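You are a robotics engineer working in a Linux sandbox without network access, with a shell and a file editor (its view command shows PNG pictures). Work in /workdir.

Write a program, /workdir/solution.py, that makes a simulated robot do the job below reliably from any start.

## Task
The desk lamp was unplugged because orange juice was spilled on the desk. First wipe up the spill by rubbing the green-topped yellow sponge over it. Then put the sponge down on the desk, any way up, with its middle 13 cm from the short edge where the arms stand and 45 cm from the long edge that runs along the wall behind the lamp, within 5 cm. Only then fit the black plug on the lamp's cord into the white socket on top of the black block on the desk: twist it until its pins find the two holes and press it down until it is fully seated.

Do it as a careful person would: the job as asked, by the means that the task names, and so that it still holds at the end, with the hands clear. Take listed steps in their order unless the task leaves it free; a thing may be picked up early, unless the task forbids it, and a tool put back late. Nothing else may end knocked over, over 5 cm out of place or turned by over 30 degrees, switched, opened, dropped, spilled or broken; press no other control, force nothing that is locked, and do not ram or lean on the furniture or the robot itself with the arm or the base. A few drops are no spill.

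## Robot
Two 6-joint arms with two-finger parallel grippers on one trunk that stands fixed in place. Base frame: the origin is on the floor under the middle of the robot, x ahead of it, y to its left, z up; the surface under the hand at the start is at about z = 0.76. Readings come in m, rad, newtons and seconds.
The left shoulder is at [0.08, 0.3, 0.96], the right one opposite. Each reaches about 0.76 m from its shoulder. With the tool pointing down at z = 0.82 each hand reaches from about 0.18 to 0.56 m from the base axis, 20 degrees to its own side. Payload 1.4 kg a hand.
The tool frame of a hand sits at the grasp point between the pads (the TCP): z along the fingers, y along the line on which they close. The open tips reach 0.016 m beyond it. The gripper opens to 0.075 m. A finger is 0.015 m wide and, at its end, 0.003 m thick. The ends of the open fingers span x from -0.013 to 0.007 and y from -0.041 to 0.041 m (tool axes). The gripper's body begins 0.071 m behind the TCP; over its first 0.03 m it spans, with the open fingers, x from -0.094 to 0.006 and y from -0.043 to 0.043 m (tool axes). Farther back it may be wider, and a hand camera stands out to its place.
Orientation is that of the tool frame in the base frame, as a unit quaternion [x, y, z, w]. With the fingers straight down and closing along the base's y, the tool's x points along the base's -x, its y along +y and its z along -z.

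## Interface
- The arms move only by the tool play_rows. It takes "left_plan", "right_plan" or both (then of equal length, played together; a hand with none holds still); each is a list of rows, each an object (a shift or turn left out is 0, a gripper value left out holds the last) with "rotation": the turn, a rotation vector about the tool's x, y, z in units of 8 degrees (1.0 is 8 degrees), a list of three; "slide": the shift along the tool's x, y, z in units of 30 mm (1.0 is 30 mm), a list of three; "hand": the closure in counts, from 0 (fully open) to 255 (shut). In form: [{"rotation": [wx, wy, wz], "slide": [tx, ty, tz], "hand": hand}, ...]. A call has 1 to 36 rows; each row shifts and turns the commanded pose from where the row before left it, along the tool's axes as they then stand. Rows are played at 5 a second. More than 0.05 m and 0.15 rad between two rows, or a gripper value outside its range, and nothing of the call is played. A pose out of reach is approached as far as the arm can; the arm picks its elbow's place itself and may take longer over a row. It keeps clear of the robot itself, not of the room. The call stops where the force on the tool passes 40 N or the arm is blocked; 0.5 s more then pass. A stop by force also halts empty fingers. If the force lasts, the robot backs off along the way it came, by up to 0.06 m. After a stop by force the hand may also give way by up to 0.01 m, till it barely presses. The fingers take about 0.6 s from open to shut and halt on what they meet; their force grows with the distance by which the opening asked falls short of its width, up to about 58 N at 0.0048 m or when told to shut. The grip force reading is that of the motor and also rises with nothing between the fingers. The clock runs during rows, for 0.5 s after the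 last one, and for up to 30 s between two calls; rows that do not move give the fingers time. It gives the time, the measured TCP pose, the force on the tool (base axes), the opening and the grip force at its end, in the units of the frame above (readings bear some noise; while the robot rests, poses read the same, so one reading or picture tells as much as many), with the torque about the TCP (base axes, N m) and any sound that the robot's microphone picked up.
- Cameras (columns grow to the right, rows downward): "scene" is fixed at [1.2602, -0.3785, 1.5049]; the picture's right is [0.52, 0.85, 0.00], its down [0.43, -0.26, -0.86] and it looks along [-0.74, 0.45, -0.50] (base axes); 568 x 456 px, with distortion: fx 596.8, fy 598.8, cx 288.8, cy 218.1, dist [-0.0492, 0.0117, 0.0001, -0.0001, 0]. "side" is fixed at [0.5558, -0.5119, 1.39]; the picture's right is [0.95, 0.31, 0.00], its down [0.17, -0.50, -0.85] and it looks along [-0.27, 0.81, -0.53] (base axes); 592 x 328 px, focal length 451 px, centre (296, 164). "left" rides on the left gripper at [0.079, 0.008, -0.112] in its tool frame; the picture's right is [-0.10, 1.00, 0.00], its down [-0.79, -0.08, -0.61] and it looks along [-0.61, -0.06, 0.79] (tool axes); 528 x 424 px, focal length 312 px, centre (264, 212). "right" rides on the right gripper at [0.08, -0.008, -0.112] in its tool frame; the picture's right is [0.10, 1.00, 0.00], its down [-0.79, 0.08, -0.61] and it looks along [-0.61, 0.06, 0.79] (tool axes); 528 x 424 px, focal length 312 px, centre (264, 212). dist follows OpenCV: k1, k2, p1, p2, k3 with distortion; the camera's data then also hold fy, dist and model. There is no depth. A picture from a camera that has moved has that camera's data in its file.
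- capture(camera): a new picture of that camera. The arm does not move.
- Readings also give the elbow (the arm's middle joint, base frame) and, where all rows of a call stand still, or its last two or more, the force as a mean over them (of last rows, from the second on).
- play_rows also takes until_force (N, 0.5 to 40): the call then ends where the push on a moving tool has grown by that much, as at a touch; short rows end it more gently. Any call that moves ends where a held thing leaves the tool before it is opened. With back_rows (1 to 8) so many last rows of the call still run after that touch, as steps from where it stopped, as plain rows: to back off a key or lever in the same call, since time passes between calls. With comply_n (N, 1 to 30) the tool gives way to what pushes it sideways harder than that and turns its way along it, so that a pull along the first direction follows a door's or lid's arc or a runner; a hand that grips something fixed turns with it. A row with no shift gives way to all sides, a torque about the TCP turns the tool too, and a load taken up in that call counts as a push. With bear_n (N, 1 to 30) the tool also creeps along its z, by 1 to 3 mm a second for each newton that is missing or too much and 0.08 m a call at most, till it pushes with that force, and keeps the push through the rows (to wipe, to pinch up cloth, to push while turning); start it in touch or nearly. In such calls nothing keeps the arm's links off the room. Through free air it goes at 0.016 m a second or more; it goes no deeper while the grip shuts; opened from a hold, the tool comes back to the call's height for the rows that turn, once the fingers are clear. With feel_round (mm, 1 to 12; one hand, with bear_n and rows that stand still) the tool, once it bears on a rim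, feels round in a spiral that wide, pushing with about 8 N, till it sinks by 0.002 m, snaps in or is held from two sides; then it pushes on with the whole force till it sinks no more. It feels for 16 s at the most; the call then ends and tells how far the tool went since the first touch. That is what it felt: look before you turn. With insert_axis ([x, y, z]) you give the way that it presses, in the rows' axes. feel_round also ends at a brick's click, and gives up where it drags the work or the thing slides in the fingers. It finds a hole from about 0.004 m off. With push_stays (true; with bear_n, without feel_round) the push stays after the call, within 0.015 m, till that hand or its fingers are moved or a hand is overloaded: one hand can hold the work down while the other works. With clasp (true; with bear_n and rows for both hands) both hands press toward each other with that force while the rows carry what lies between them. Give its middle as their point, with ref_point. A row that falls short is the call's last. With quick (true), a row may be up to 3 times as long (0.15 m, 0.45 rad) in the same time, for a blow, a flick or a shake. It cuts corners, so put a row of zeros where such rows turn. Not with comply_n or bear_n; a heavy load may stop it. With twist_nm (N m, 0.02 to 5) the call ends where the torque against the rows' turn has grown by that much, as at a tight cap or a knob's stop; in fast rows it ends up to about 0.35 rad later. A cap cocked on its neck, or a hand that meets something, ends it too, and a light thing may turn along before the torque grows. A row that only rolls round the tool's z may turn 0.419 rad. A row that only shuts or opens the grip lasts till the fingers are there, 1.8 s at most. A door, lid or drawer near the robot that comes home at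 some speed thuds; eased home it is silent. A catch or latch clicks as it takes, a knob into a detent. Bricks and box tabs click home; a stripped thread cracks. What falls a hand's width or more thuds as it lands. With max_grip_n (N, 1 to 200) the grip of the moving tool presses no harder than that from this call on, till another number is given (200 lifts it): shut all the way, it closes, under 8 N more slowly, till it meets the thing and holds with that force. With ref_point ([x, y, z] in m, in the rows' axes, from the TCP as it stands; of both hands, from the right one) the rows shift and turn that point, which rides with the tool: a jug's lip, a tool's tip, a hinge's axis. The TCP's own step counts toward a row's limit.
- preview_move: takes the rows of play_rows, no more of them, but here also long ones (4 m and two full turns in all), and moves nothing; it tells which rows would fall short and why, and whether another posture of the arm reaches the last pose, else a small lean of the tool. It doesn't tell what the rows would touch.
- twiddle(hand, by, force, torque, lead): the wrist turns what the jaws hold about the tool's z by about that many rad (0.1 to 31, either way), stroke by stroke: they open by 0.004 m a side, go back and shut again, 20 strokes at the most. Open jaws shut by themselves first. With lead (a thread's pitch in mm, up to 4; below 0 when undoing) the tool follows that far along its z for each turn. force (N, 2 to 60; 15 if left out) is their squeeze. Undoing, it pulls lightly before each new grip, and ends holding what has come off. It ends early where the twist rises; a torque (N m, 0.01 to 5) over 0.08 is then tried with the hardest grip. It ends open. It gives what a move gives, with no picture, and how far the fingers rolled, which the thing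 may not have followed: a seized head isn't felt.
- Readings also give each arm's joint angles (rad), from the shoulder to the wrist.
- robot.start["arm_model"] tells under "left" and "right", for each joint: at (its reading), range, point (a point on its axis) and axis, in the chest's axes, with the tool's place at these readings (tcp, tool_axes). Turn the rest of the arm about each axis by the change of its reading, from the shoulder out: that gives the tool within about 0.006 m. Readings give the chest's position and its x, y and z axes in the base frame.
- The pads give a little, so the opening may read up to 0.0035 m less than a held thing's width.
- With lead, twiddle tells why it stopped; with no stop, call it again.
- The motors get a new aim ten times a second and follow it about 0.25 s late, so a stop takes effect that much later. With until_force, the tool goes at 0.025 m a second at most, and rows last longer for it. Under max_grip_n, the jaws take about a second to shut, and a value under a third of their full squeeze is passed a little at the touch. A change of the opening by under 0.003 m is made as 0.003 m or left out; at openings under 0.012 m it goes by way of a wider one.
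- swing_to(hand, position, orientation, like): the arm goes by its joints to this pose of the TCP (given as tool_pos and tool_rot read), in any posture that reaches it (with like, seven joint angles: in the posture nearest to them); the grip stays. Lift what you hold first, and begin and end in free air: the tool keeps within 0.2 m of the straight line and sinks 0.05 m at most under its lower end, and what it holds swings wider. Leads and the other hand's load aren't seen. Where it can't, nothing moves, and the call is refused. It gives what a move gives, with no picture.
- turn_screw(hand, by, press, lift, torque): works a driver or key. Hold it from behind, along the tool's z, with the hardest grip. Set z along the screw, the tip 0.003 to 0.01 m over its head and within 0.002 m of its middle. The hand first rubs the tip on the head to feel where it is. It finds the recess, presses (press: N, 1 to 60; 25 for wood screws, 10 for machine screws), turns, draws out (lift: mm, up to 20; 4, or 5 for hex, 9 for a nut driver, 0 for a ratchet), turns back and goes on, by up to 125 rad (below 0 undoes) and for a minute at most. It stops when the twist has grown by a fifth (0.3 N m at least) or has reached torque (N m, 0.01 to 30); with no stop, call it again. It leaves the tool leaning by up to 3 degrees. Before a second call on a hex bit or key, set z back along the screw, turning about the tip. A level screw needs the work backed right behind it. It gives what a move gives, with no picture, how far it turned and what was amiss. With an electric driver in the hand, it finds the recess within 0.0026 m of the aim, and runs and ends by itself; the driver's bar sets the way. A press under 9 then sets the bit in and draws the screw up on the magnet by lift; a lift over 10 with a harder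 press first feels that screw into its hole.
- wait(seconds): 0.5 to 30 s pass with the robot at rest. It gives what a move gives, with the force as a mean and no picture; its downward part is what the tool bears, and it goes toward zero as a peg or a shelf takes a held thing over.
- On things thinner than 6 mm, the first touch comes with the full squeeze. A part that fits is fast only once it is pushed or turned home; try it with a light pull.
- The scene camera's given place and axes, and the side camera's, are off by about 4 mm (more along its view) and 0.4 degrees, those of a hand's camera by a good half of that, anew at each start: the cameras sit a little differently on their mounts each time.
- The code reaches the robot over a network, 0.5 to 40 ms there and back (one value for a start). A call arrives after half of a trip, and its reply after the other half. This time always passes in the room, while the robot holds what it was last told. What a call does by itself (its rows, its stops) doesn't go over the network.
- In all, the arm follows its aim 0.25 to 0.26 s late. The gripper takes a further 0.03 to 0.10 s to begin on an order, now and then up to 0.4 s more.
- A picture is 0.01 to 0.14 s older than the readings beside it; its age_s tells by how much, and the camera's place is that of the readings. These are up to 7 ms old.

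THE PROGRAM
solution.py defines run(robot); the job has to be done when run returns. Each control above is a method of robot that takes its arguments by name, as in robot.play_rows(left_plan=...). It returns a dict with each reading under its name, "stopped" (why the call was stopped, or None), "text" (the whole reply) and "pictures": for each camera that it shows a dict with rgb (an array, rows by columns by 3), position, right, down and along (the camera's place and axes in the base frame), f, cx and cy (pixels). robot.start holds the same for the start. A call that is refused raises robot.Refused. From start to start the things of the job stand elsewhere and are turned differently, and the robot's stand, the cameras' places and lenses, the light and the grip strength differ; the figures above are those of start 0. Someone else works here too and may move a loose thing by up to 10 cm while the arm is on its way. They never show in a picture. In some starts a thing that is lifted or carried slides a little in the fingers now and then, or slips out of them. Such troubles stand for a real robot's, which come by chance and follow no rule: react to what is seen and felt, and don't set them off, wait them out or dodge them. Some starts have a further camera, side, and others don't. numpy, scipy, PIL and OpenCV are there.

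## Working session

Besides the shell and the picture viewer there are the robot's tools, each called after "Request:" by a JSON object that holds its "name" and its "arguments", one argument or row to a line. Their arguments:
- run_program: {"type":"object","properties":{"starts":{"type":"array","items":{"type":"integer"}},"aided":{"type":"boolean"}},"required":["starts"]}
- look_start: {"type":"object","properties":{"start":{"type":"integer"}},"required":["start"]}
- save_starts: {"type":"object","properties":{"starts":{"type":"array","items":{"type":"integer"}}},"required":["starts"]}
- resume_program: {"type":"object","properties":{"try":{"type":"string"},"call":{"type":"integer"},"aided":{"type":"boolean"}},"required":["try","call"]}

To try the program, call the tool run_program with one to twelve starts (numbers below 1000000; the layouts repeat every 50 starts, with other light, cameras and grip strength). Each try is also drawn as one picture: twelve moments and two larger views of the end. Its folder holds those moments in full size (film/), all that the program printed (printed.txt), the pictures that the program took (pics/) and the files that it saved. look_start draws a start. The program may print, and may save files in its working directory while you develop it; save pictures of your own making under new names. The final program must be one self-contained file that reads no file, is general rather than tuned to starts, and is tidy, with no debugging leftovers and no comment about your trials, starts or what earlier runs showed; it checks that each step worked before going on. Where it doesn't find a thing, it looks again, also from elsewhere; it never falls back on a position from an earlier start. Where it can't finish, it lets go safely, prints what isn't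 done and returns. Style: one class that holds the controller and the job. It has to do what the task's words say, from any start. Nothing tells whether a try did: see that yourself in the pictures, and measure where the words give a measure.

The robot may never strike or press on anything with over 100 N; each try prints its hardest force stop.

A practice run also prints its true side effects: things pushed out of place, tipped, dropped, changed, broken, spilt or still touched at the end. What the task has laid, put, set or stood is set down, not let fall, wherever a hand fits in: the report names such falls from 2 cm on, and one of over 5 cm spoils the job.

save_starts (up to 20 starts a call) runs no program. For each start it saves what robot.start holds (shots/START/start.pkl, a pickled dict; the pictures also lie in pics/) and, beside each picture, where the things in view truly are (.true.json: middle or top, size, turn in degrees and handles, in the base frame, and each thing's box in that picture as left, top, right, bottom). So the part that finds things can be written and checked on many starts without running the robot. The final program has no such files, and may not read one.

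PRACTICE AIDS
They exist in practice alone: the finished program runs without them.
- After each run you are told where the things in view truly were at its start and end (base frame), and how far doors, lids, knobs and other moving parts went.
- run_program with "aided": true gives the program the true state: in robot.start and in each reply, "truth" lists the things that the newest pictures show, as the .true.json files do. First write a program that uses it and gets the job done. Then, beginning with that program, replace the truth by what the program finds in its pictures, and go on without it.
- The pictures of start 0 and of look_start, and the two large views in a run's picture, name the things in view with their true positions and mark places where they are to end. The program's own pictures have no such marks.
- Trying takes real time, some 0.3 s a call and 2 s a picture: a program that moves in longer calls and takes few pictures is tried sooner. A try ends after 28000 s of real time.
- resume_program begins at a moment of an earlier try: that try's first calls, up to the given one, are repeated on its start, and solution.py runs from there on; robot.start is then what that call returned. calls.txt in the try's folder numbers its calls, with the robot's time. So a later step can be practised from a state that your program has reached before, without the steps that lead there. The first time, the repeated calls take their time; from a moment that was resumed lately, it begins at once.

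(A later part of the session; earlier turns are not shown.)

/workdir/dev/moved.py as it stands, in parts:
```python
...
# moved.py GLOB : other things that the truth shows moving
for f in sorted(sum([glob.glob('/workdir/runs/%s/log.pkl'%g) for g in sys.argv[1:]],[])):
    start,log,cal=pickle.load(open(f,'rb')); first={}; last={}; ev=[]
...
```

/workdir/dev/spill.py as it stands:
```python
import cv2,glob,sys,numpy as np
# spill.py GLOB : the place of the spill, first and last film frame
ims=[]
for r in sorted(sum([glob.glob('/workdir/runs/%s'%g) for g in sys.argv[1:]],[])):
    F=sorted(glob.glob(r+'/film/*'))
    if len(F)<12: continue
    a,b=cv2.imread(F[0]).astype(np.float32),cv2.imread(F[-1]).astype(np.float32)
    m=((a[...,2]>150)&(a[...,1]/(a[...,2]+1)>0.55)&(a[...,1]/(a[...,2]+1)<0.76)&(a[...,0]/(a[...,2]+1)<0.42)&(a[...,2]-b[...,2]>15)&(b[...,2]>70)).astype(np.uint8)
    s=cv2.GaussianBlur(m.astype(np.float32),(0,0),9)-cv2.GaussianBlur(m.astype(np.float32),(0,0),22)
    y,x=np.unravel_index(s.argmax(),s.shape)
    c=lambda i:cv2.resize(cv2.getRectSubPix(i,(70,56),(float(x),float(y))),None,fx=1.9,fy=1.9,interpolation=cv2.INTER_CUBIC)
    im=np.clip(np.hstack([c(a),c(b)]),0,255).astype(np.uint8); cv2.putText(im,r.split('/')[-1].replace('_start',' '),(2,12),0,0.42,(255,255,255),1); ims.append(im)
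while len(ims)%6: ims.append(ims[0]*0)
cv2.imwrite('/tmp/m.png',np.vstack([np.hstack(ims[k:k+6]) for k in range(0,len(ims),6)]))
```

```bash
cd /workdir && python3 dev/spill.py '058_*' && ls runs/058_start505 runs/058_start505/film && head -c 1500 runs/058_start505/calls.txt
```

```text
runs/058_start505:
calls.txt
film
film.png
pics
printed.txt
solution.py

runs/058_start505/film:
00_0s.png
01_25s.png
02_47s.png
03_73s.png
04_98s.png
05_123s.png
06_152s.png
07_192s.png
08_227s.png
09_299s.png
10_356s.png
11_425s.png
1 3.1 s play_rows
2 5.4 s play_rows
3 6.2 s play_rows
4 6.2 s capture
5 8.3 s play_rows
6 9.0 s play_rows
7 9.0 s capture
8 10.9 s play_rows
9 11.6 s play_rows
10 11.6 s capture
11 14.4 s play_rows
12 15.1 s play_rows
13 15.1 s capture
14 17.9 s play_rows
15 18.6 s play_rows
16 18.6 s capture
17 22.0 s play_rows
18 22.7 s play_rows
19 22.7 s capture
20 24.7 s play_rows
21 25.4 s play_rows
22 25.4 s capture
23 27.9 s play_rows
24 28.6 s play_rows
25 28.6 s capture
26 28.7 s capture
27 28.7 s capture
28 32.2 s play_rows
29 32.9 s play_rows
30 32.9 s capture
31 35.9 s play_rows
32 36.6 s play_rows
33 36.6 s capture
34 39.3 s play_rows
35 40.0 s play_rows
36 40.1 s capture
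37 41.7 s play_rows
38 43.6 s play_rows
39 44.3 s play_rows
40 45.0 s play_rows
41 45.0 s capture
42 46.9 s play_rows
43 49.6 s play_rows
44 50.3 s play_rows
45 51.0 s play_rows
46 51.0 s capture
47 55.1 s play_rows
48 58.1 s play_rows
49 58.8 s play_rows
50 58.8 s capture
51 60.9 s play_rows
52 61.7 s play_rows
53 61.7 s capture
54 61.7 s capture
55 61.7 s capture
56 63.2 s play_rows
57 64.2 s play_rows
58 64.2 s capture
59 66.1 s play_rows
60 67.6 s play_rows
61 67.6 s capture
62 69.5 s play_rows
63 73.2 s play_rows
64 74.5 s play_rows
65 77.5 s play_rows
66 78.8 s play_rows
67 80.1 s play_rows
68 85.6 s play_rows
69 91.6 s play_rows
70 97.5 s play_rows
71 104.2 s play_rows
72 110.1 s play_rows
73 111.7 s play_rows
74 113.6 s play_rows
75 114.4 s play_rows
76 115.7 s play_rows
77 116.6 s play_rows
78 117.9 s 
```

View /tmp/m.png

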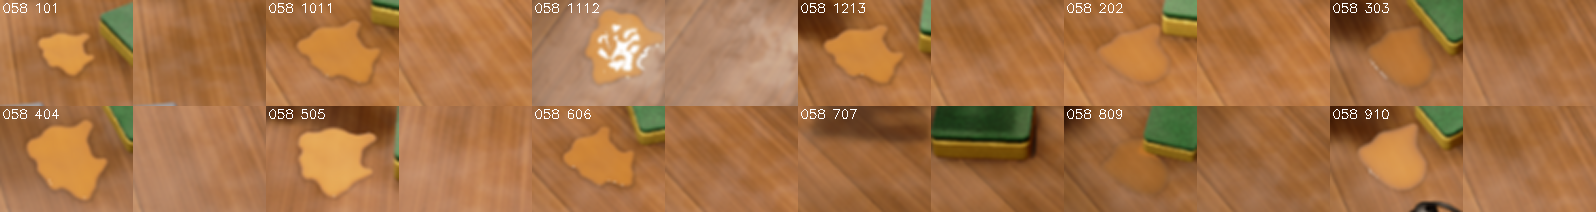

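```bash
cd /workdir && python3 -c "
import cv2,glob,numpy as np
F=sorted(glob.glob('runs/058_start707/film/*'))
cv2.imwrite('/tmp/m.png',np.hstack([cv2.imread(F[0]),cv2.imread(F[-1])]))"
```

```text
(no output)
```

View /tmp/m.png

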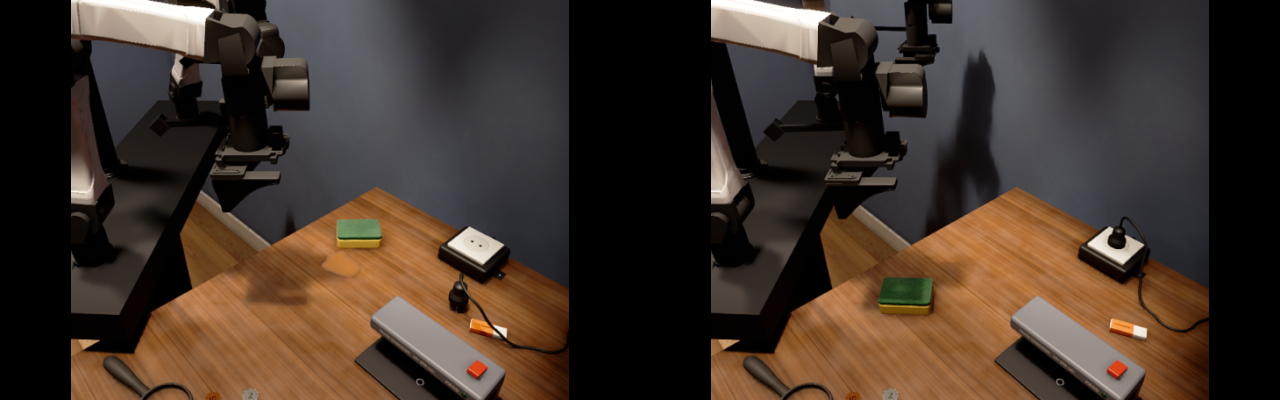

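View /workdir/runs/058_start505/film.png

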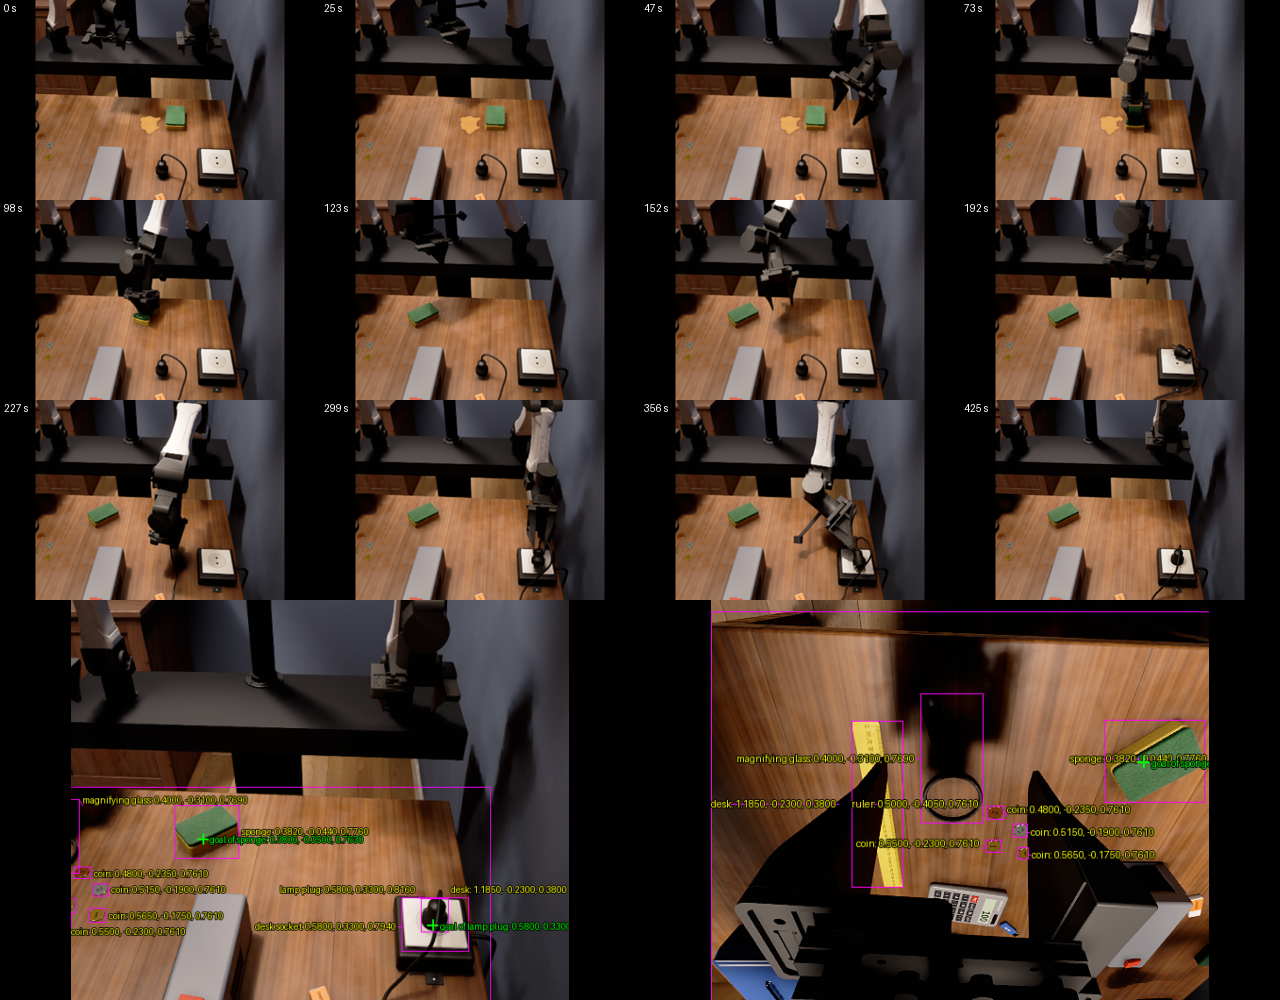

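```bash
cd /workdir && cat > dev/late.py <<'E'
import cv2,glob,sys,numpy as np
# late.py DIRGLOB... : the last seven film frames of each try
rows=[]
for r in sum([sorted(glob.glob('/workdir/runs/%s'%g)) for g in sys.argv[1:]],[]):
    F=sorted(glob.glob(r+'/film/*'))[5:]
    row=[]
    for f in F:
        im=cv2.imread(f)[60:,100:570]; im=cv2.resize(im,None,fx=0.55,fy=0.55,interpolation=cv2.INTER_AREA)
        im=np.clip(255*(im/255.)**0.7,0,255).astype(np.uint8)
        cv2.putText(im,r.split('start')[-1]+' '+f.split('_')[-1][:-4],(2,12),0,0.42,(255,255,255),1); row.append(im)
    rows.append(np.hstack(row))
cv2.imwrite('/tmp/m.png',np.vstack(rows))
E
python3 dev/late.py 058_start101 058_start202 058_start303 058_start1112 058_start1213; ls runs/058_start303/pics | grep png | tr '\n' ' '
```

```text
000_left.png 000_right.png 000_scene.png 000_side.png 005_left.png 008_left.png 012_left.png 015_left.png 019_left.png 022_left.png 026_left.png 029_left.png 030_scene.png 031_side.png 034_left.png 038_left.png 041_left.png 047_left.png 053_left.png 058_left.png 062_left.png 063_scene.png 064_side.png 067_left.png 071_left.png 103_left.png 106_left.png 110_left.png 111_scene.png 112_side.png 115_left.png 119_left.png 122_left.png 128_left.png 134_left.png 136_left.png 138_left.png 144_left.png 154_left.png 157_left.png 160_left.png 166_left.png 171_left.png 177_left.png 180_left.png 183_left.png 199_left.png 203_left.png 206_left.png 211_left.png 215_left.png 217_left.png 223_left.png 234_left.png 242_left.png 252_left.png 268_left.png 273_left.png 277_left.png 
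```

View /tmp/m.png

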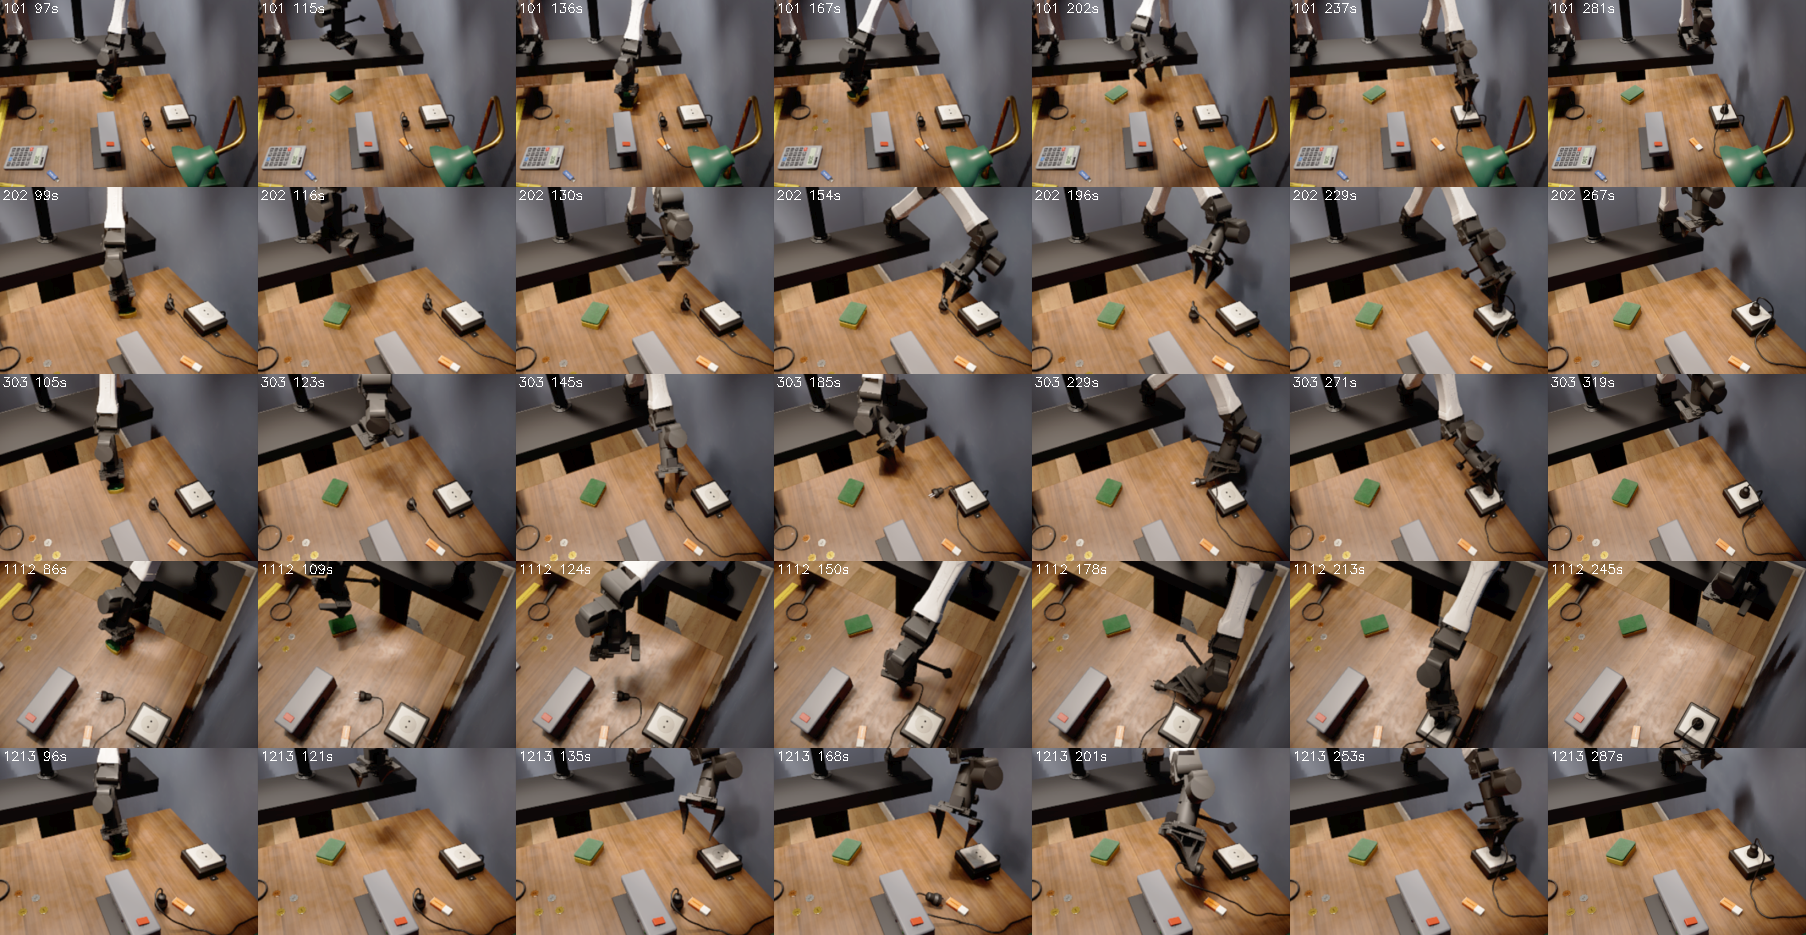

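Request:
{"name": "run_program", "arguments": {
  "starts": [214,317,420,523,626,729,832,935,1038,1141,1244,1347]
}}

```text
start 214: the program ran to its end; ended at 227 s after 168 calls; force stops 0; side effects: none; picture: runs/059_start214/film.png
truly, at the start (base frame, m): sponge middle [0.44, 0.273, 0.776]; desk middle [1.235, -0.18, 0.38], turned 0.0 degrees; lamp plug middle [0.559, 0.311, 0.789], turned 34.0 degrees; desk socket middle [0.63, 0.38, 0.794], turned 0.0 degrees; magnifying glass middle [0.45, -0.26, 0.769], turned 12.0 degrees; ruler middle [0.55, -0.355, 0.761], turned 1.0 degrees; coin middle [0.53, -0.185, 0.761], turned 150.0 degrees; coin middle [0.565, -0.14, 0.761], turned 50.0 degrees; coin middle [0.6, -0.18, 0.761], turned 0.0 degrees; coin middle [0.615, -0.125, 0.761], turned 100.0 degrees; calculator middle [0.75, -0.22, 0.77], turned -8.0 degrees
truly, at the end (base frame, m): sponge middle [0.433, 0.002, 0.776]; desk middle [1.235, -0.18, 0.38], turned 0.0 degrees; lamp plug middle [0.63, 0.38, 0.816], turned 0.0 degrees; desk socket middle [0.63, 0.38, 0.794], turned 0.0 degrees; magnifying glass middle [0.45, -0.26, 0.769], turned 12.0 degrees; ruler middle [0.55, -0.355, 0.761], turned 1.0 degrees; coin middle [0.53, -0.185, 0.761], turned 150.0 degrees; coin middle [0.565, -0.14, 0.761], turned 50.0 degrees; coin middle [0.6, -0.18, 0.761], turned 0.0 degrees; coin middle [0.615, -0.125, 0.761], turned 100.0 degrees
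truly, parts that move: note checker switch turns from -12 (shut) to 12 (open) degrees: -12 at the start, -12 to -12 on the way, -12 at the end; desk lamp switch turns from -12 (shut) to 12 (open) degrees: 12 at the start, 12 to 12 on the way, 12 at the end
The job is done.

start 317: the program ran to its end; ended at 214 s after 157 calls; force stops 0; side effects: none; picture: runs/059_start317/film.png
truly, at the start (base frame, m): sponge middle [0.393, 0.271, 0.776]; desk middle [1.185, -0.18, 0.38], turned 0.0 degrees; lamp plug middle [0.517, 0.181, 0.789], turned -92.0 degrees; desk socket middle [0.58, 0.38, 0.794], turned 0.0 degrees; magnifying glass middle [0.4, -0.26, 0.769], turned 12.0 degrees; ruler middle [0.5, -0.355, 0.761], turned 1.0 degrees; coin middle [0.48, -0.185, 0.761], turned 150.0 degrees; coin middle [0.55, -0.18, 0.761], turned 0.0 degrees; coin middle [0.515, -0.14, 0.761], turned 50.0 degrees; coin middle [0.565, -0.125, 0.761], turned 100.0 degrees; calculator middle [0.7, -0.22, 0.77], turned -8.0 degrees; highlighter middle [0.81, -0.27, 0.769], turned 75.0 degrees
truly, at the end (base frame, m): sponge middle [0.384, 0.001, 0.776]; desk middle [1.185, -0.18, 0.38], turned 0.0 degrees; lamp plug middle [0.58, 0.38, 0.816], turned 0.0 degrees; desk socket middle [0.58, 0.38, 0.794], turned 0.0 degrees; magnifying glass middle [0.4, -0.26, 0.769], turned 12.0 degrees; ruler middle [0.5, -0.355, 0.761], turned 1.0 degrees; coin middle [0.48, -0.185, 0.761], turned 150.0 degrees; coin middle [0.515, -0.14, 0.761], turned 50.0 degrees; coin middle [0.55, -0.18, 0.761], turned 0.0 degrees; coin middle [0.565, -0.125, 0.761], turned 100.0 degrees
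truly, parts that move: note checker switch turns from -12 (shut) to 12 (open) degrees: -12 at the start, -12 to -12 on the way, -12 at the end; desk lamp switch turns from -12 (shut) to 12 (open) degrees: 12 at the start, 12 to 12 on the way, 12 at the end
The job is done.

start 420: the program ran to its end; ended at 223 s after 162 calls; force stops 0; side effects: none; picture: runs/059_start420/film.png
truly, at the start (base frame, m): sponge middle [0.485, 0.225, 0.776]; desk middle [1.285, -0.23, 0.38], turned 0.0 degrees; lamp plug middle [0.59, 0.333, 0.789], turned 140.0 degrees; desk socket middle [0.68, 0.33, 0.794], turned 0.0 degrees; coin middle [0.58, -0.235, 0.761], turned 150.0 degrees; magnifying glass middle [0.5, -0.31, 0.769], turned 12.0 degrees
truly, at the end (base frame, m): sponge middle [0.486, -0.044, 0.776]; desk middle [1.285, -0.23, 0.38], turned 0.0 degrees; lamp plug middle [0.68, 0.33, 0.816], turned 180.0 degrees; desk socket middle [0.68, 0.33, 0.794], turned 0.0 degrees; magnifying glass middle [0.5, -0.31, 0.769], turned 12.0 degrees; coin middle [0.58, -0.235, 0.761], turned 150.0 degrees; ruler middle [0.6, -0.405, 0.761], turned 1.0 degrees; coin middle [0.615, -0.19, 0.761], turned 50.0 degrees; coin middle [0.65, -0.23, 0.761], turned 0.0 degrees
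truly, parts that move: note checker switch turns from -12 (shut) to 12 (open) degrees: -12 at the start, -12 to -12 on the way, -12 at the end; desk lamp switch turns from -12 (shut) to 12 (open) degrees: 12 at the start, 12 to 12 on the way, 12 at the end
The job is done.

start 523: the program ran to its end; ended at 216 s after 166 calls; force stops 0; side effects: none; picture: runs/059_start523/film.png
truly, at the start (base frame, m): sponge middle [0.433, 0.243, 0.776]; desk middle [1.235, -0.18, 0.38], turned 0.0 degrees; lamp plug middle [0.668, 0.192, 0.789], turned 113.0 degrees; desk socket middle [0.63, 0.38, 0.794], turned 0.0 degrees; magnifying glass middle [0.45, -0.26, 0.769], turned 12.0 degrees; coin middle [0.53, -0.185, 0.761], turned 150.0 degrees; coin middle [0.565, -0.14, 0.761], turned 50.0 degrees; coin middle [0.615, -0.125, 0.761], turned 100.0 degrees; coin middle [0.6, -0.18, 0.761], turned 0.0 degrees
truly, at the end (base frame, m): sponge middle [0.435, 0.003, 0.776]; desk middle [1.235, -0.18, 0.38], turned 0.0 degrees; lamp plug middle [0.63, 0.38, 0.816], turned 180.0 degrees; desk socket middle [0.63, 0.38, 0.794], turned 0.0 degrees; magnifying glass middle [0.45, -0.26, 0.769], turned 12.0 degrees; ruler middle [0.55, -0.355, 0.761], turned 1.0 degrees; coin middle [0.53, -0.185, 0.761], turned 150.0 degrees; coin middle [0.565, -0.14, 0.761], turned 50.0 degrees; coin middle [0.6, -0.18, 0.761], turned 0.0 degrees; coin middle [0.615, -0.125, 0.761], turned 100.0 degrees
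truly, parts that move: note checker switch turns from -12 (shut) to 12 (open) degrees: -12 at the start, -12 to -12 on the way, -12 at the end; desk lamp switch turns from -12 (shut) to 12 (open) degrees: 12 at the start, 12 to 12 on the way, 12 at the end
The job is done.

start 626: the program ran to its end; ended at 213 s after 165 calls; force stops 0; side effects: none; picture: runs/059_start626/film.png
truly, at the start (base frame, m): sponge middle [0.428, 0.243, 0.776]; desk middle [1.235, -0.18, 0.38], turned 0.0 degrees; lamp plug middle [0.58, 0.267, 0.789], turned -161.0 degrees; desk socket middle [0.63, 0.38, 0.794], turned 0.0 degrees; coin middle [0.53, -0.185, 0.761], turned 150.0 degrees; magnifying glass middle [0.45, -0.26, 0.769], turned 12.0 degrees; coin middle [0.565, -0.14, 0.761], turned 50.0 degrees; coin middle [0.615, -0.125, 0.761], turned 100.0 degrees; coin middle [0.6, -0.18, 0.761], turned 0.0 degrees
truly, at the end (base frame, m): sponge middle [0.436, 0.002, 0.776]; desk middle [1.235, -0.18, 0.38], turned 0.0 degrees; lamp plug middle [0.63, 0.38, 0.816], turned -180.0 degrees; desk socket middle [0.63, 0.38, 0.794], turned 0.0 degrees; magnifying glass middle [0.45, -0.26, 0.769], turned 12.0 degrees; ruler middle [0.55, -0.355, 0.761], turned 1.0 degrees; coin middle [0.53, -0.185, 0.761], turned 150.0 degrees; coin middle [0.565, -0.14, 0.761], turned 50.0 degrees; coin middle [0.6, -0.18, 0.761], turned 0.0 degrees; coin middle [0.615, -0.125, 0.761], turned 100.0 degrees
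truly, parts that move: note checker switch turns from -12 (shut) to 12 (open) degrees: -12 at the start, -12 to -12 on the way, -12 at the end; desk lamp switch turns from -12 (shut) to 12 (open) degrees: 12 at the start, 12 to 12 on the way, 12 at the end
The job is done.

start 729: the program ran to its end; ended at 247 s after 189 calls; force stops 0; side effects: none; picture: runs/059_start729/film.png
truly, at the start (base frame, m): sponge middle [0.385, 0.225, 0.776]; desk middle [1.185, -0.23, 0.38], turned 0.0 degrees; lamp plug middle [0.604, 0.108, 0.78], turned 39.0 degrees; desk socket middle [0.58, 0.33, 0.794], turned 0.0 degrees; coin middle [0.48, -0.235, 0.761], turned 150.0 degrees; coin middle [0.515, -0.19, 0.761], turned 50.0 degrees; magnifying glass middle [0.4, -0.31, 0.769], turned 12.0 degrees; coin middle [0.565, -0.175, 0.761], turned 100.0 degrees; coin middle [0.55, -0.23, 0.761], turned 0.0 degrees
truly, at the end (base frame, m): sponge middle [0.383, -0.048, 0.776]; desk middle [1.185, -0.23, 0.38], turned 0.0 degrees; lamp plug middle [0.58, 0.33, 0.816], turned 0.0 degrees; desk socket middle [0.58, 0.33, 0.794], turned 0.0 degrees; magnifying glass middle [0.4, -0.31, 0.769], turned 12.0 degrees; coin middle [0.48, -0.235, 0.761], turned 150.0 degrees; ruler middle [0.5, -0.405, 0.761], turned 1.0 degrees; coin middle [0.515, -0.19, 0.761], turned 50.0 degrees; coin middle [0.55, -0.23, 0.761], turned 0.0 degrees; coin middle [0.565, -0.175, 0.761], turned 100.0 degrees
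truly, parts that move: note checker switch turns from -12 (shut) to 12 (open) degrees: -12 at the start, -12 to -12 on the way, -12 at the end; desk lamp switch turns from -12 (shut) to 12 (open) degrees: 12 at the start, 12 to 12 on the way, 12 at the end
The job is done.

start 832: the program ran to its end; ended at 283 s after 220 calls; force stops 0; side effects: none; picture: runs/059_start832/film.png
truly, at the start (base frame, m): sponge middle [0.418, 0.274, 0.776]; desk middle [1.235, -0.18, 0.38], turned 0.0 degrees; lamp plug middle [0.601, 0.161, 0.781], turned -125.0 degrees; desk socket middle [0.63, 0.38, 0.794], turned 0.0 degrees; magnifying glass middle [0.45, -0.26, 0.769], turned 12.0 degrees; coin middle [0.53, -0.185, 0.761], turned 150.0 degrees; coin middle [0.565, -0.14, 0.761], turned 50.0 degrees; coin middle [0.615, -0.125, 0.761], turned 100.0 degrees; coin middle [0.6, -0.18, 0.761], turned 0.0 degrees
truly, at the end (base frame, m): sponge middle [0.432, 0.0, 0.776]; desk middle [1.235, -0.18, 0.38], turned 0.0 degrees; lamp plug middle [0.63, 0.38, 0.816], turned 0.0 degrees; desk socket middle [0.63, 0.38, 0.794], turned 0.0 degrees; magnifying glass middle [0.45, -0.26, 0.769], turned 12.0 degrees; ruler middle [0.55, -0.355, 0.761], turned 1.0 degrees; coin middle [0.53, -0.185, 0.761], turned 150.0 degrees; coin middle [0.565, -0.14, 0.761], turned 50.0 degrees; coin middle [0.6, -0.18, 0.761], turned 0.0 degrees; coin middle [0.615, -0.125, 0.761], turned 100.0 degrees
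truly, parts that move: note checker switch turns from -12 (shut) to 12 (open) degrees: -12 at the start, -12 to -12 on the way, -12 at the end; desk lamp switch turns from -12 (shut) to 12 (open) degrees: 12 at the start, 12 to 12 on the way, 12 at the end
The job is done.

start 935: the program ran to its end; ended at 231 s after 176 calls; force stops 0; side effects: none; picture: runs/059_start935/film.png
truly, at the start (base frame, m): sponge middle [0.367, 0.251, 0.776]; desk middle [1.185, -0.18, 0.38], turned 0.0 degrees; lamp plug middle [0.499, 0.189, 0.79], turned -137.0 degrees; desk socket middle [0.58, 0.38, 0.794], turned 0.0 degrees; magnifying glass middle [0.4, -0.26, 0.769], turned 12.0 degrees; ruler middle [0.5, -0.355, 0.761], turned 1.0 degrees; coin middle [0.48, -0.185, 0.761], turned 150.0 degrees; coin middle [0.55, -0.18, 0.761], turned 0.0 degrees; coin middle [0.515, -0.14, 0.761], turned 50.0 degrees; coin middle [0.565, -0.125, 0.761], turned 100.0 degrees; calculator middle [0.7, -0.22, 0.77], turned -8.0 degrees; highlighter middle [0.81, -0.27, 0.769], turned 75.0 degrees; lamp cord middle [0.658, 0.309, 0.787]; usb stick middle [0.79, -0.12, 0.764], turned 40.0 degrees
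truly, at the end (base frame, m): sponge middle [0.384, 0.007, 0.776]; desk middle [1.185, -0.18, 0.38], turned 0.0 degrees; lamp plug middle [0.58, 0.38, 0.816], turned 180.0 degrees; desk socket middle [0.58, 0.38, 0.794], turned 0.0 degrees; magnifying glass middle [0.4, -0.26, 0.769], turned 12.0 degrees; ruler middle [0.5, -0.355, 0.761], turned 1.0 degrees; coin middle [0.48, -0.185, 0.761], turned 150.0 degrees; coin middle [0.515, -0.14, 0.761], turned 50.0 degrees; coin middle [0.55, -0.18, 0.761], turned 0.0 degrees; coin middle [0.565, -0.125, 0.761], turned 100.0 degrees; lamp cord middle [0.704, 0.344, 0.794]
truly, parts that move: note checker switch turns from -12 (shut) to 12 (open) degrees: -12 at the start, -12 to -12 on the way, -12 at the end; desk lamp switch turns from -12 (shut) to 12 (open) degrees: 12 at the start, 12 to 12 on the way, 12 at the end
The job is done.

start 1038: the program ran to its end; ended at 223 s after 168 calls; force stops 0; side effects: none; picture: runs/059_start1038/film.png
truly, at the start (base frame, m): sponge middle [0.328, 0.277, 0.776]; desk middle [1.135, -0.18, 0.38], turned 0.0 degrees; lamp plug middle [0.517, 0.233, 0.789], turned -117.0 degrees; desk socket middle [0.53, 0.38, 0.794], turned 0.0 degrees; coin middle [0.465, -0.14, 0.761], turned 50.0 degrees; coin middle [0.43, -0.185, 0.761], turned 150.0 degrees; coin middle [0.515, -0.125, 0.761], turned 100.0 degrees; magnifying glass middle [0.35, -0.26, 0.769], turned 12.0 degrees; coin middle [0.5, -0.18, 0.761], turned 0.0 degrees; note checker middle [0.63, 0.07, 0.804], turned 0.0 degrees; lamp cord middle [0.64, 0.292, 0.786]
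truly, at the end (base frame, m): sponge middle [0.329, 0.007, 0.776]; desk middle [1.135, -0.18, 0.38], turned 0.0 degrees; lamp plug middle [0.53, 0.38, 0.816], turned 0.0 degrees; desk socket middle [0.53, 0.38, 0.794], turned 0.0 degrees; magnifying glass middle [0.35, -0.26, 0.769], turned 12.0 degrees; ruler middle [0.45, -0.355, 0.761], turned 1.0 degrees; coin middle [0.43, -0.185, 0.761], turned 150.0 degrees; coin middle [0.465, -0.14, 0.761], turned 50.0 degrees; coin middle [0.5, -0.18, 0.761], turned 0.0 degrees; coin middle [0.515, -0.125, 0.761], turned 100.0 degrees; lamp cord middle [0.649, 0.362, 0.794]; calculator middle [0.65, -0.22, 0.77], turned -8.0 degrees; eraser middle [0.65, 0.235, 0.766], turned 25.0 degrees; note checker middle [0.63, 0.07, 0.804], turned 0.0 degrees
truly, parts that move: note checker switch turns from -12 (shut) to 12 (open) degrees: -12 at the start, -12 to -12 on the way, -12 at the end; desk lamp switch turns from -12 (shut) to 12 (open) degrees: 12 at the start, 12 to 12 on the way, 12 at the end
The job is done.

start 1141: the program ran to its end; ended at 195 s after 141 calls; force stops 0; side effects: none; picture: runs/059_start1141/film.png
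truly, at the start (base frame, m): sponge middle [0.44, 0.246, 0.776]; desk middle [1.235, -0.18, 0.38], turned 0.0 degrees; lamp plug middle [0.56, 0.26, 0.781], turned -155.0 degrees; desk socket middle [0.63, 0.38, 0.794], turned 0.0 degrees; coin middle [0.53, -0.185, 0.761], turned 150.0 degrees; magnifying glass middle [0.45, -0.26, 0.769], turned 12.0 degrees; coin middle [0.565, -0.14, 0.761], turned 50.0 degrees; coin middle [0.615, -0.125, 0.761], turned 100.0 degrees; coin middle [0.6, -0.18, 0.761], turned 0.0 degrees
truly, at the end (base frame, m): sponge middle [0.432, 0.002, 0.776]; desk middle [1.235, -0.18, 0.38], turned 0.0 degrees; lamp plug middle [0.63, 0.38, 0.816], turned -180.0 degrees; desk socket middle [0.63, 0.38, 0.794], turned 0.0 degrees; magnifying glass middle [0.45, -0.26, 0.769], turned 12.0 degrees; coin middle [0.53, -0.185, 0.761], turned 150.0 degrees; ruler middle [0.55, -0.355, 0.761], turned 1.0 degrees; coin middle [0.565, -0.14, 0.761], turned 50.0 degrees; coin middle [0.6, -0.18, 0.761], turned 0.0 degrees; coin middle [0.615, -0.125, 0.761], turned 100.0 degrees
truly, parts that move: note checker switch turns from -12 (shut) to 12 (open) degrees: -12 at the start, -12 to -12 on the way, -12 at the end; desk lamp switch turns from -12 (shut) to 12 (open) degrees: 12 at the start, 12 to 12 on the way, 12 at the end
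The job is done.

start 1244: the program ran to its end; ended at 278 s after 195 calls; force stops 0; side effects: none; picture: runs/059_start1244/film.png
truly, at the start (base frame, m): sponge middle [0.336, 0.276, 0.776]; desk middle [1.135, -0.18, 0.38], turned 0.0 degrees; lamp plug middle [0.577, 0.234, 0.789], turned -45.0 degrees; desk socket middle [0.53, 0.38, 0.794], turned 0.0 degrees; magnifying glass middle [0.35, -0.26, 0.769], turned 12.0 degrees; ruler middle [0.45, -0.355, 0.761], turned 1.0 degrees; coin middle [0.43, -0.185, 0.761], turned 150.0 degrees; coin middle [0.5, -0.18, 0.761], turned 0.0 degrees; coin middle [0.465, -0.14, 0.761], turned 50.0 degrees; coin middle [0.515, -0.125, 0.761], turned 100.0 degrees; calculator middle [0.65, -0.22, 0.77], turned -8.0 degrees; highlighter middle [0.76, -0.27, 0.769], turned 75.0 degrees; usb stick middle [0.74, -0.12, 0.764], turned 40.0 degrees; eraser middle [0.65, 0.235, 0.766], turned 25.0 degrees; note checker middle [0.63, 0.07, 0.804], turned 0.0 degrees
truly, at the end (base frame, m): sponge middle [0.33, 0.004, 0.776]; desk middle [1.135, -0.18, 0.38], turned 0.0 degrees; lamp plug middle [0.53, 0.38, 0.816], turned 0.0 degrees; desk socket middle [0.53, 0.38, 0.794], turned 0.0 degrees; magnifying glass middle [0.35, -0.26, 0.769], turned 12.0 degrees; ruler middle [0.45, -0.355, 0.761], turned 1.0 degrees; coin middle [0.43, -0.185, 0.761], turned 150.0 degrees; coin middle [0.465, -0.14, 0.761], turned 50.0 degrees; coin middle [0.5, -0.18, 0.761], turned 0.0 degrees; coin middle [0.515, -0.125, 0.761], turned 100.0 degrees; lamp cord middle [0.659, 0.35, 0.8]; eraser middle [0.65, 0.235, 0.766], turned 25.0 degrees; note checker middle [0.63, 0.07, 0.804], turned 0.0 degrees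; calculator middle [0.65, -0.22, 0.77], turned -8.0 degrees
truly, parts that move: note checker switch turns from -12 (shut) to 12 (open) degrees: -12 at the start, -12 to -12 on the way, -12 at the end; desk lamp switch turns from -12 (shut) to 12 (open) degrees: 12 at the start, 12 to 12 on the way, 12 at the end
The job is done.

start 1347: the program ran to its end; ended at 439 s after 319 calls; force stops 0; side effects: none; picture: runs/059_start1347/film.png
truly, at the start (base frame, m): sponge middle [0.345, 0.27, 0.776]; desk middle [1.135, -0.18, 0.38], turned 0.0 degrees; lamp plug middle [0.465, 0.175, 0.778], turned -143.0 degrees; desk socket middle [0.53, 0.38, 0.794], turned 0.0 degrees; coin middle [0.465, -0.14, 0.761], turned 50.0 degrees; coin middle [0.43, -0.185, 0.761], turned 150.0 degrees; coin middle [0.515, -0.125, 0.761], turned 100.0 degrees; magnifying glass middle [0.35, -0.26, 0.769], turned 12.0 degrees; coin middle [0.5, -0.18, 0.761], turned 0.0 degrees; lamp cord middle [0.625, 0.284, 0.767]; note checker middle [0.63, 0.07, 0.804], turned 0.0 degrees; eraser middle [0.65, 0.235, 0.766], turned 25.0 degrees
truly, at the end (base frame, m): sponge middle [0.332, 0.002, 0.776]; desk middle [1.135, -0.18, 0.38], turned 0.0 degrees; lamp plug middle [0.53, 0.38, 0.816], turned 0.0 degrees; desk socket middle [0.53, 0.38, 0.794], turned 0.0 degrees; magnifying glass middle [0.35, -0.26, 0.769], turned 12.0 degrees; ruler middle [0.45, -0.355, 0.761], turned 1.0 degrees; coin middle [0.43, -0.185, 0.761], turned 150.0 degrees; coin middle [0.465, -0.14, 0.761], turned 50.0 degrees; coin middle [0.5, -0.18, 0.761], turned 0.0 degrees; coin middle [0.515, -0.125, 0.761], turned 100.0 degrees; lamp cord middle [0.631, 0.399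, 0.796]; eraser middle [0.65, 0.235, 0.766], turned 25.0 degrees; note checker middle [0.63, 0.07, 0.804], turned 0.0 degrees; calculator middle [0.65, -0.22, 0.77], turned -8.0 degrees
truly, parts that move: note checker switch turns from -12 (shut) to 12 (open) degrees: -12 at the start, -12 to -12 on the way, -12 at the end; desk lamp switch turns from -12 (shut) to 12 (open) degrees: 12 at the start, 12 to 12 on the way, 12 at the end
The job is done.
```

```bash
cd /workdir && python3 dev/spill.py '059_*' && cp /tmp/m.png /tmp/m1.png && python3 dev/late.py 059_start729 059_start832 059_start935 059_start1244 059_start1347
```

```text
(no output)
```

View /tmp/m1.png

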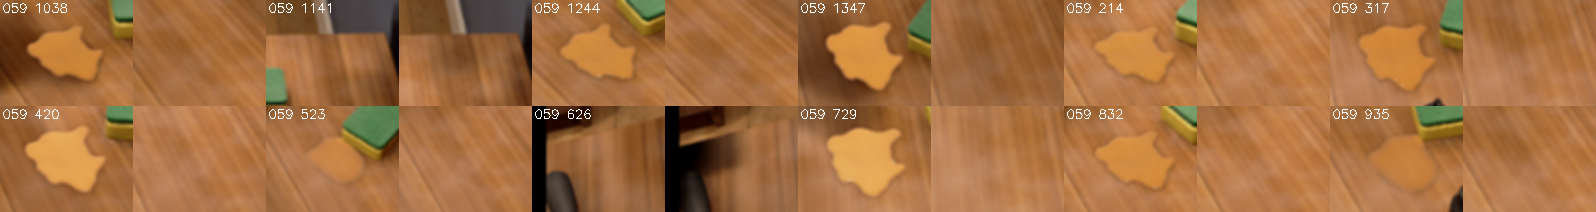

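View /tmp/m.png

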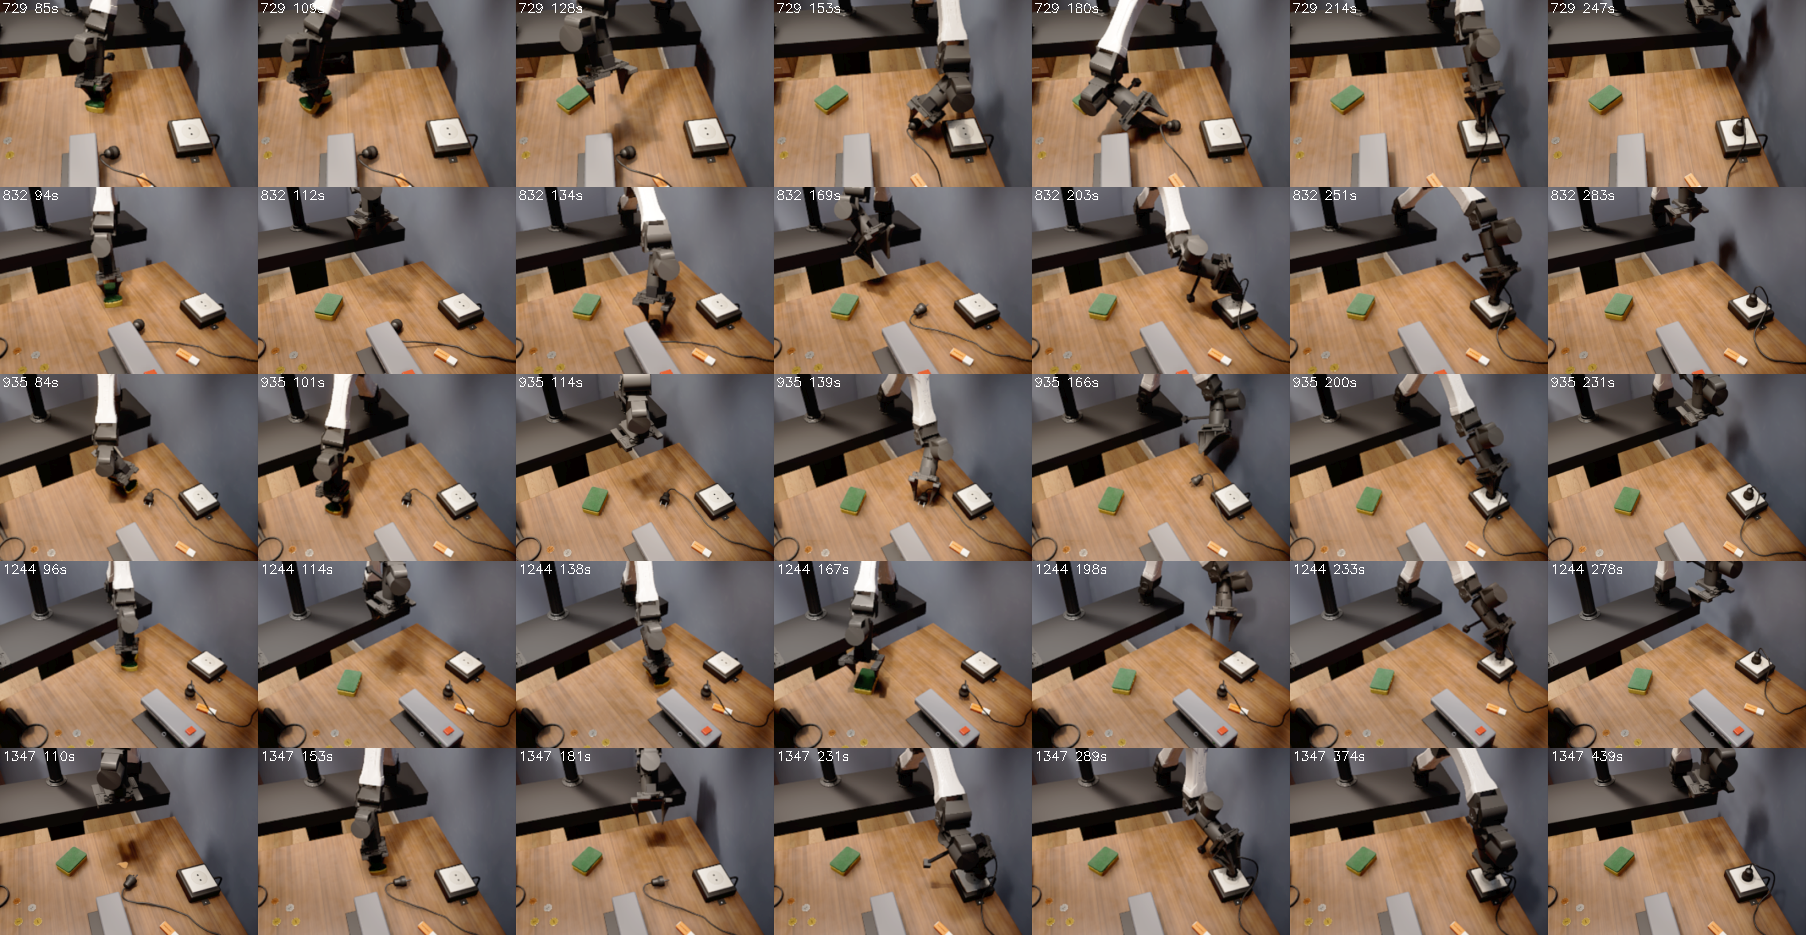

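```bash
cd /workdir && cat > dev/ends.py <<'E'
import cv2,glob,sys,numpy as np
# ends.py DIR... : first and last film frame
rows=[]
for r in sys.argv[1:]:
    F=sorted(glob.glob('/workdir/runs/%s/film/*'%r))
    im=np.hstack([cv2.imread(F[0])[110:,120:570],cv2.imread(F[-1])[110:,120:570]]).copy()
    cv2.putText(im,r,(2,14),0,0.5,(255,255,255),1); rows.append(im)
if len(rows)%2: rows.append(rows[0]*0)
cv2.imwrite('/tmp/m.png',np.vstack([np.hstack(rows[k:k+2]) for k in range(0,len(rows),2)]))
E
python3 dev/ends.py 059_start1141 059_start626
```

```text
(no output)
```

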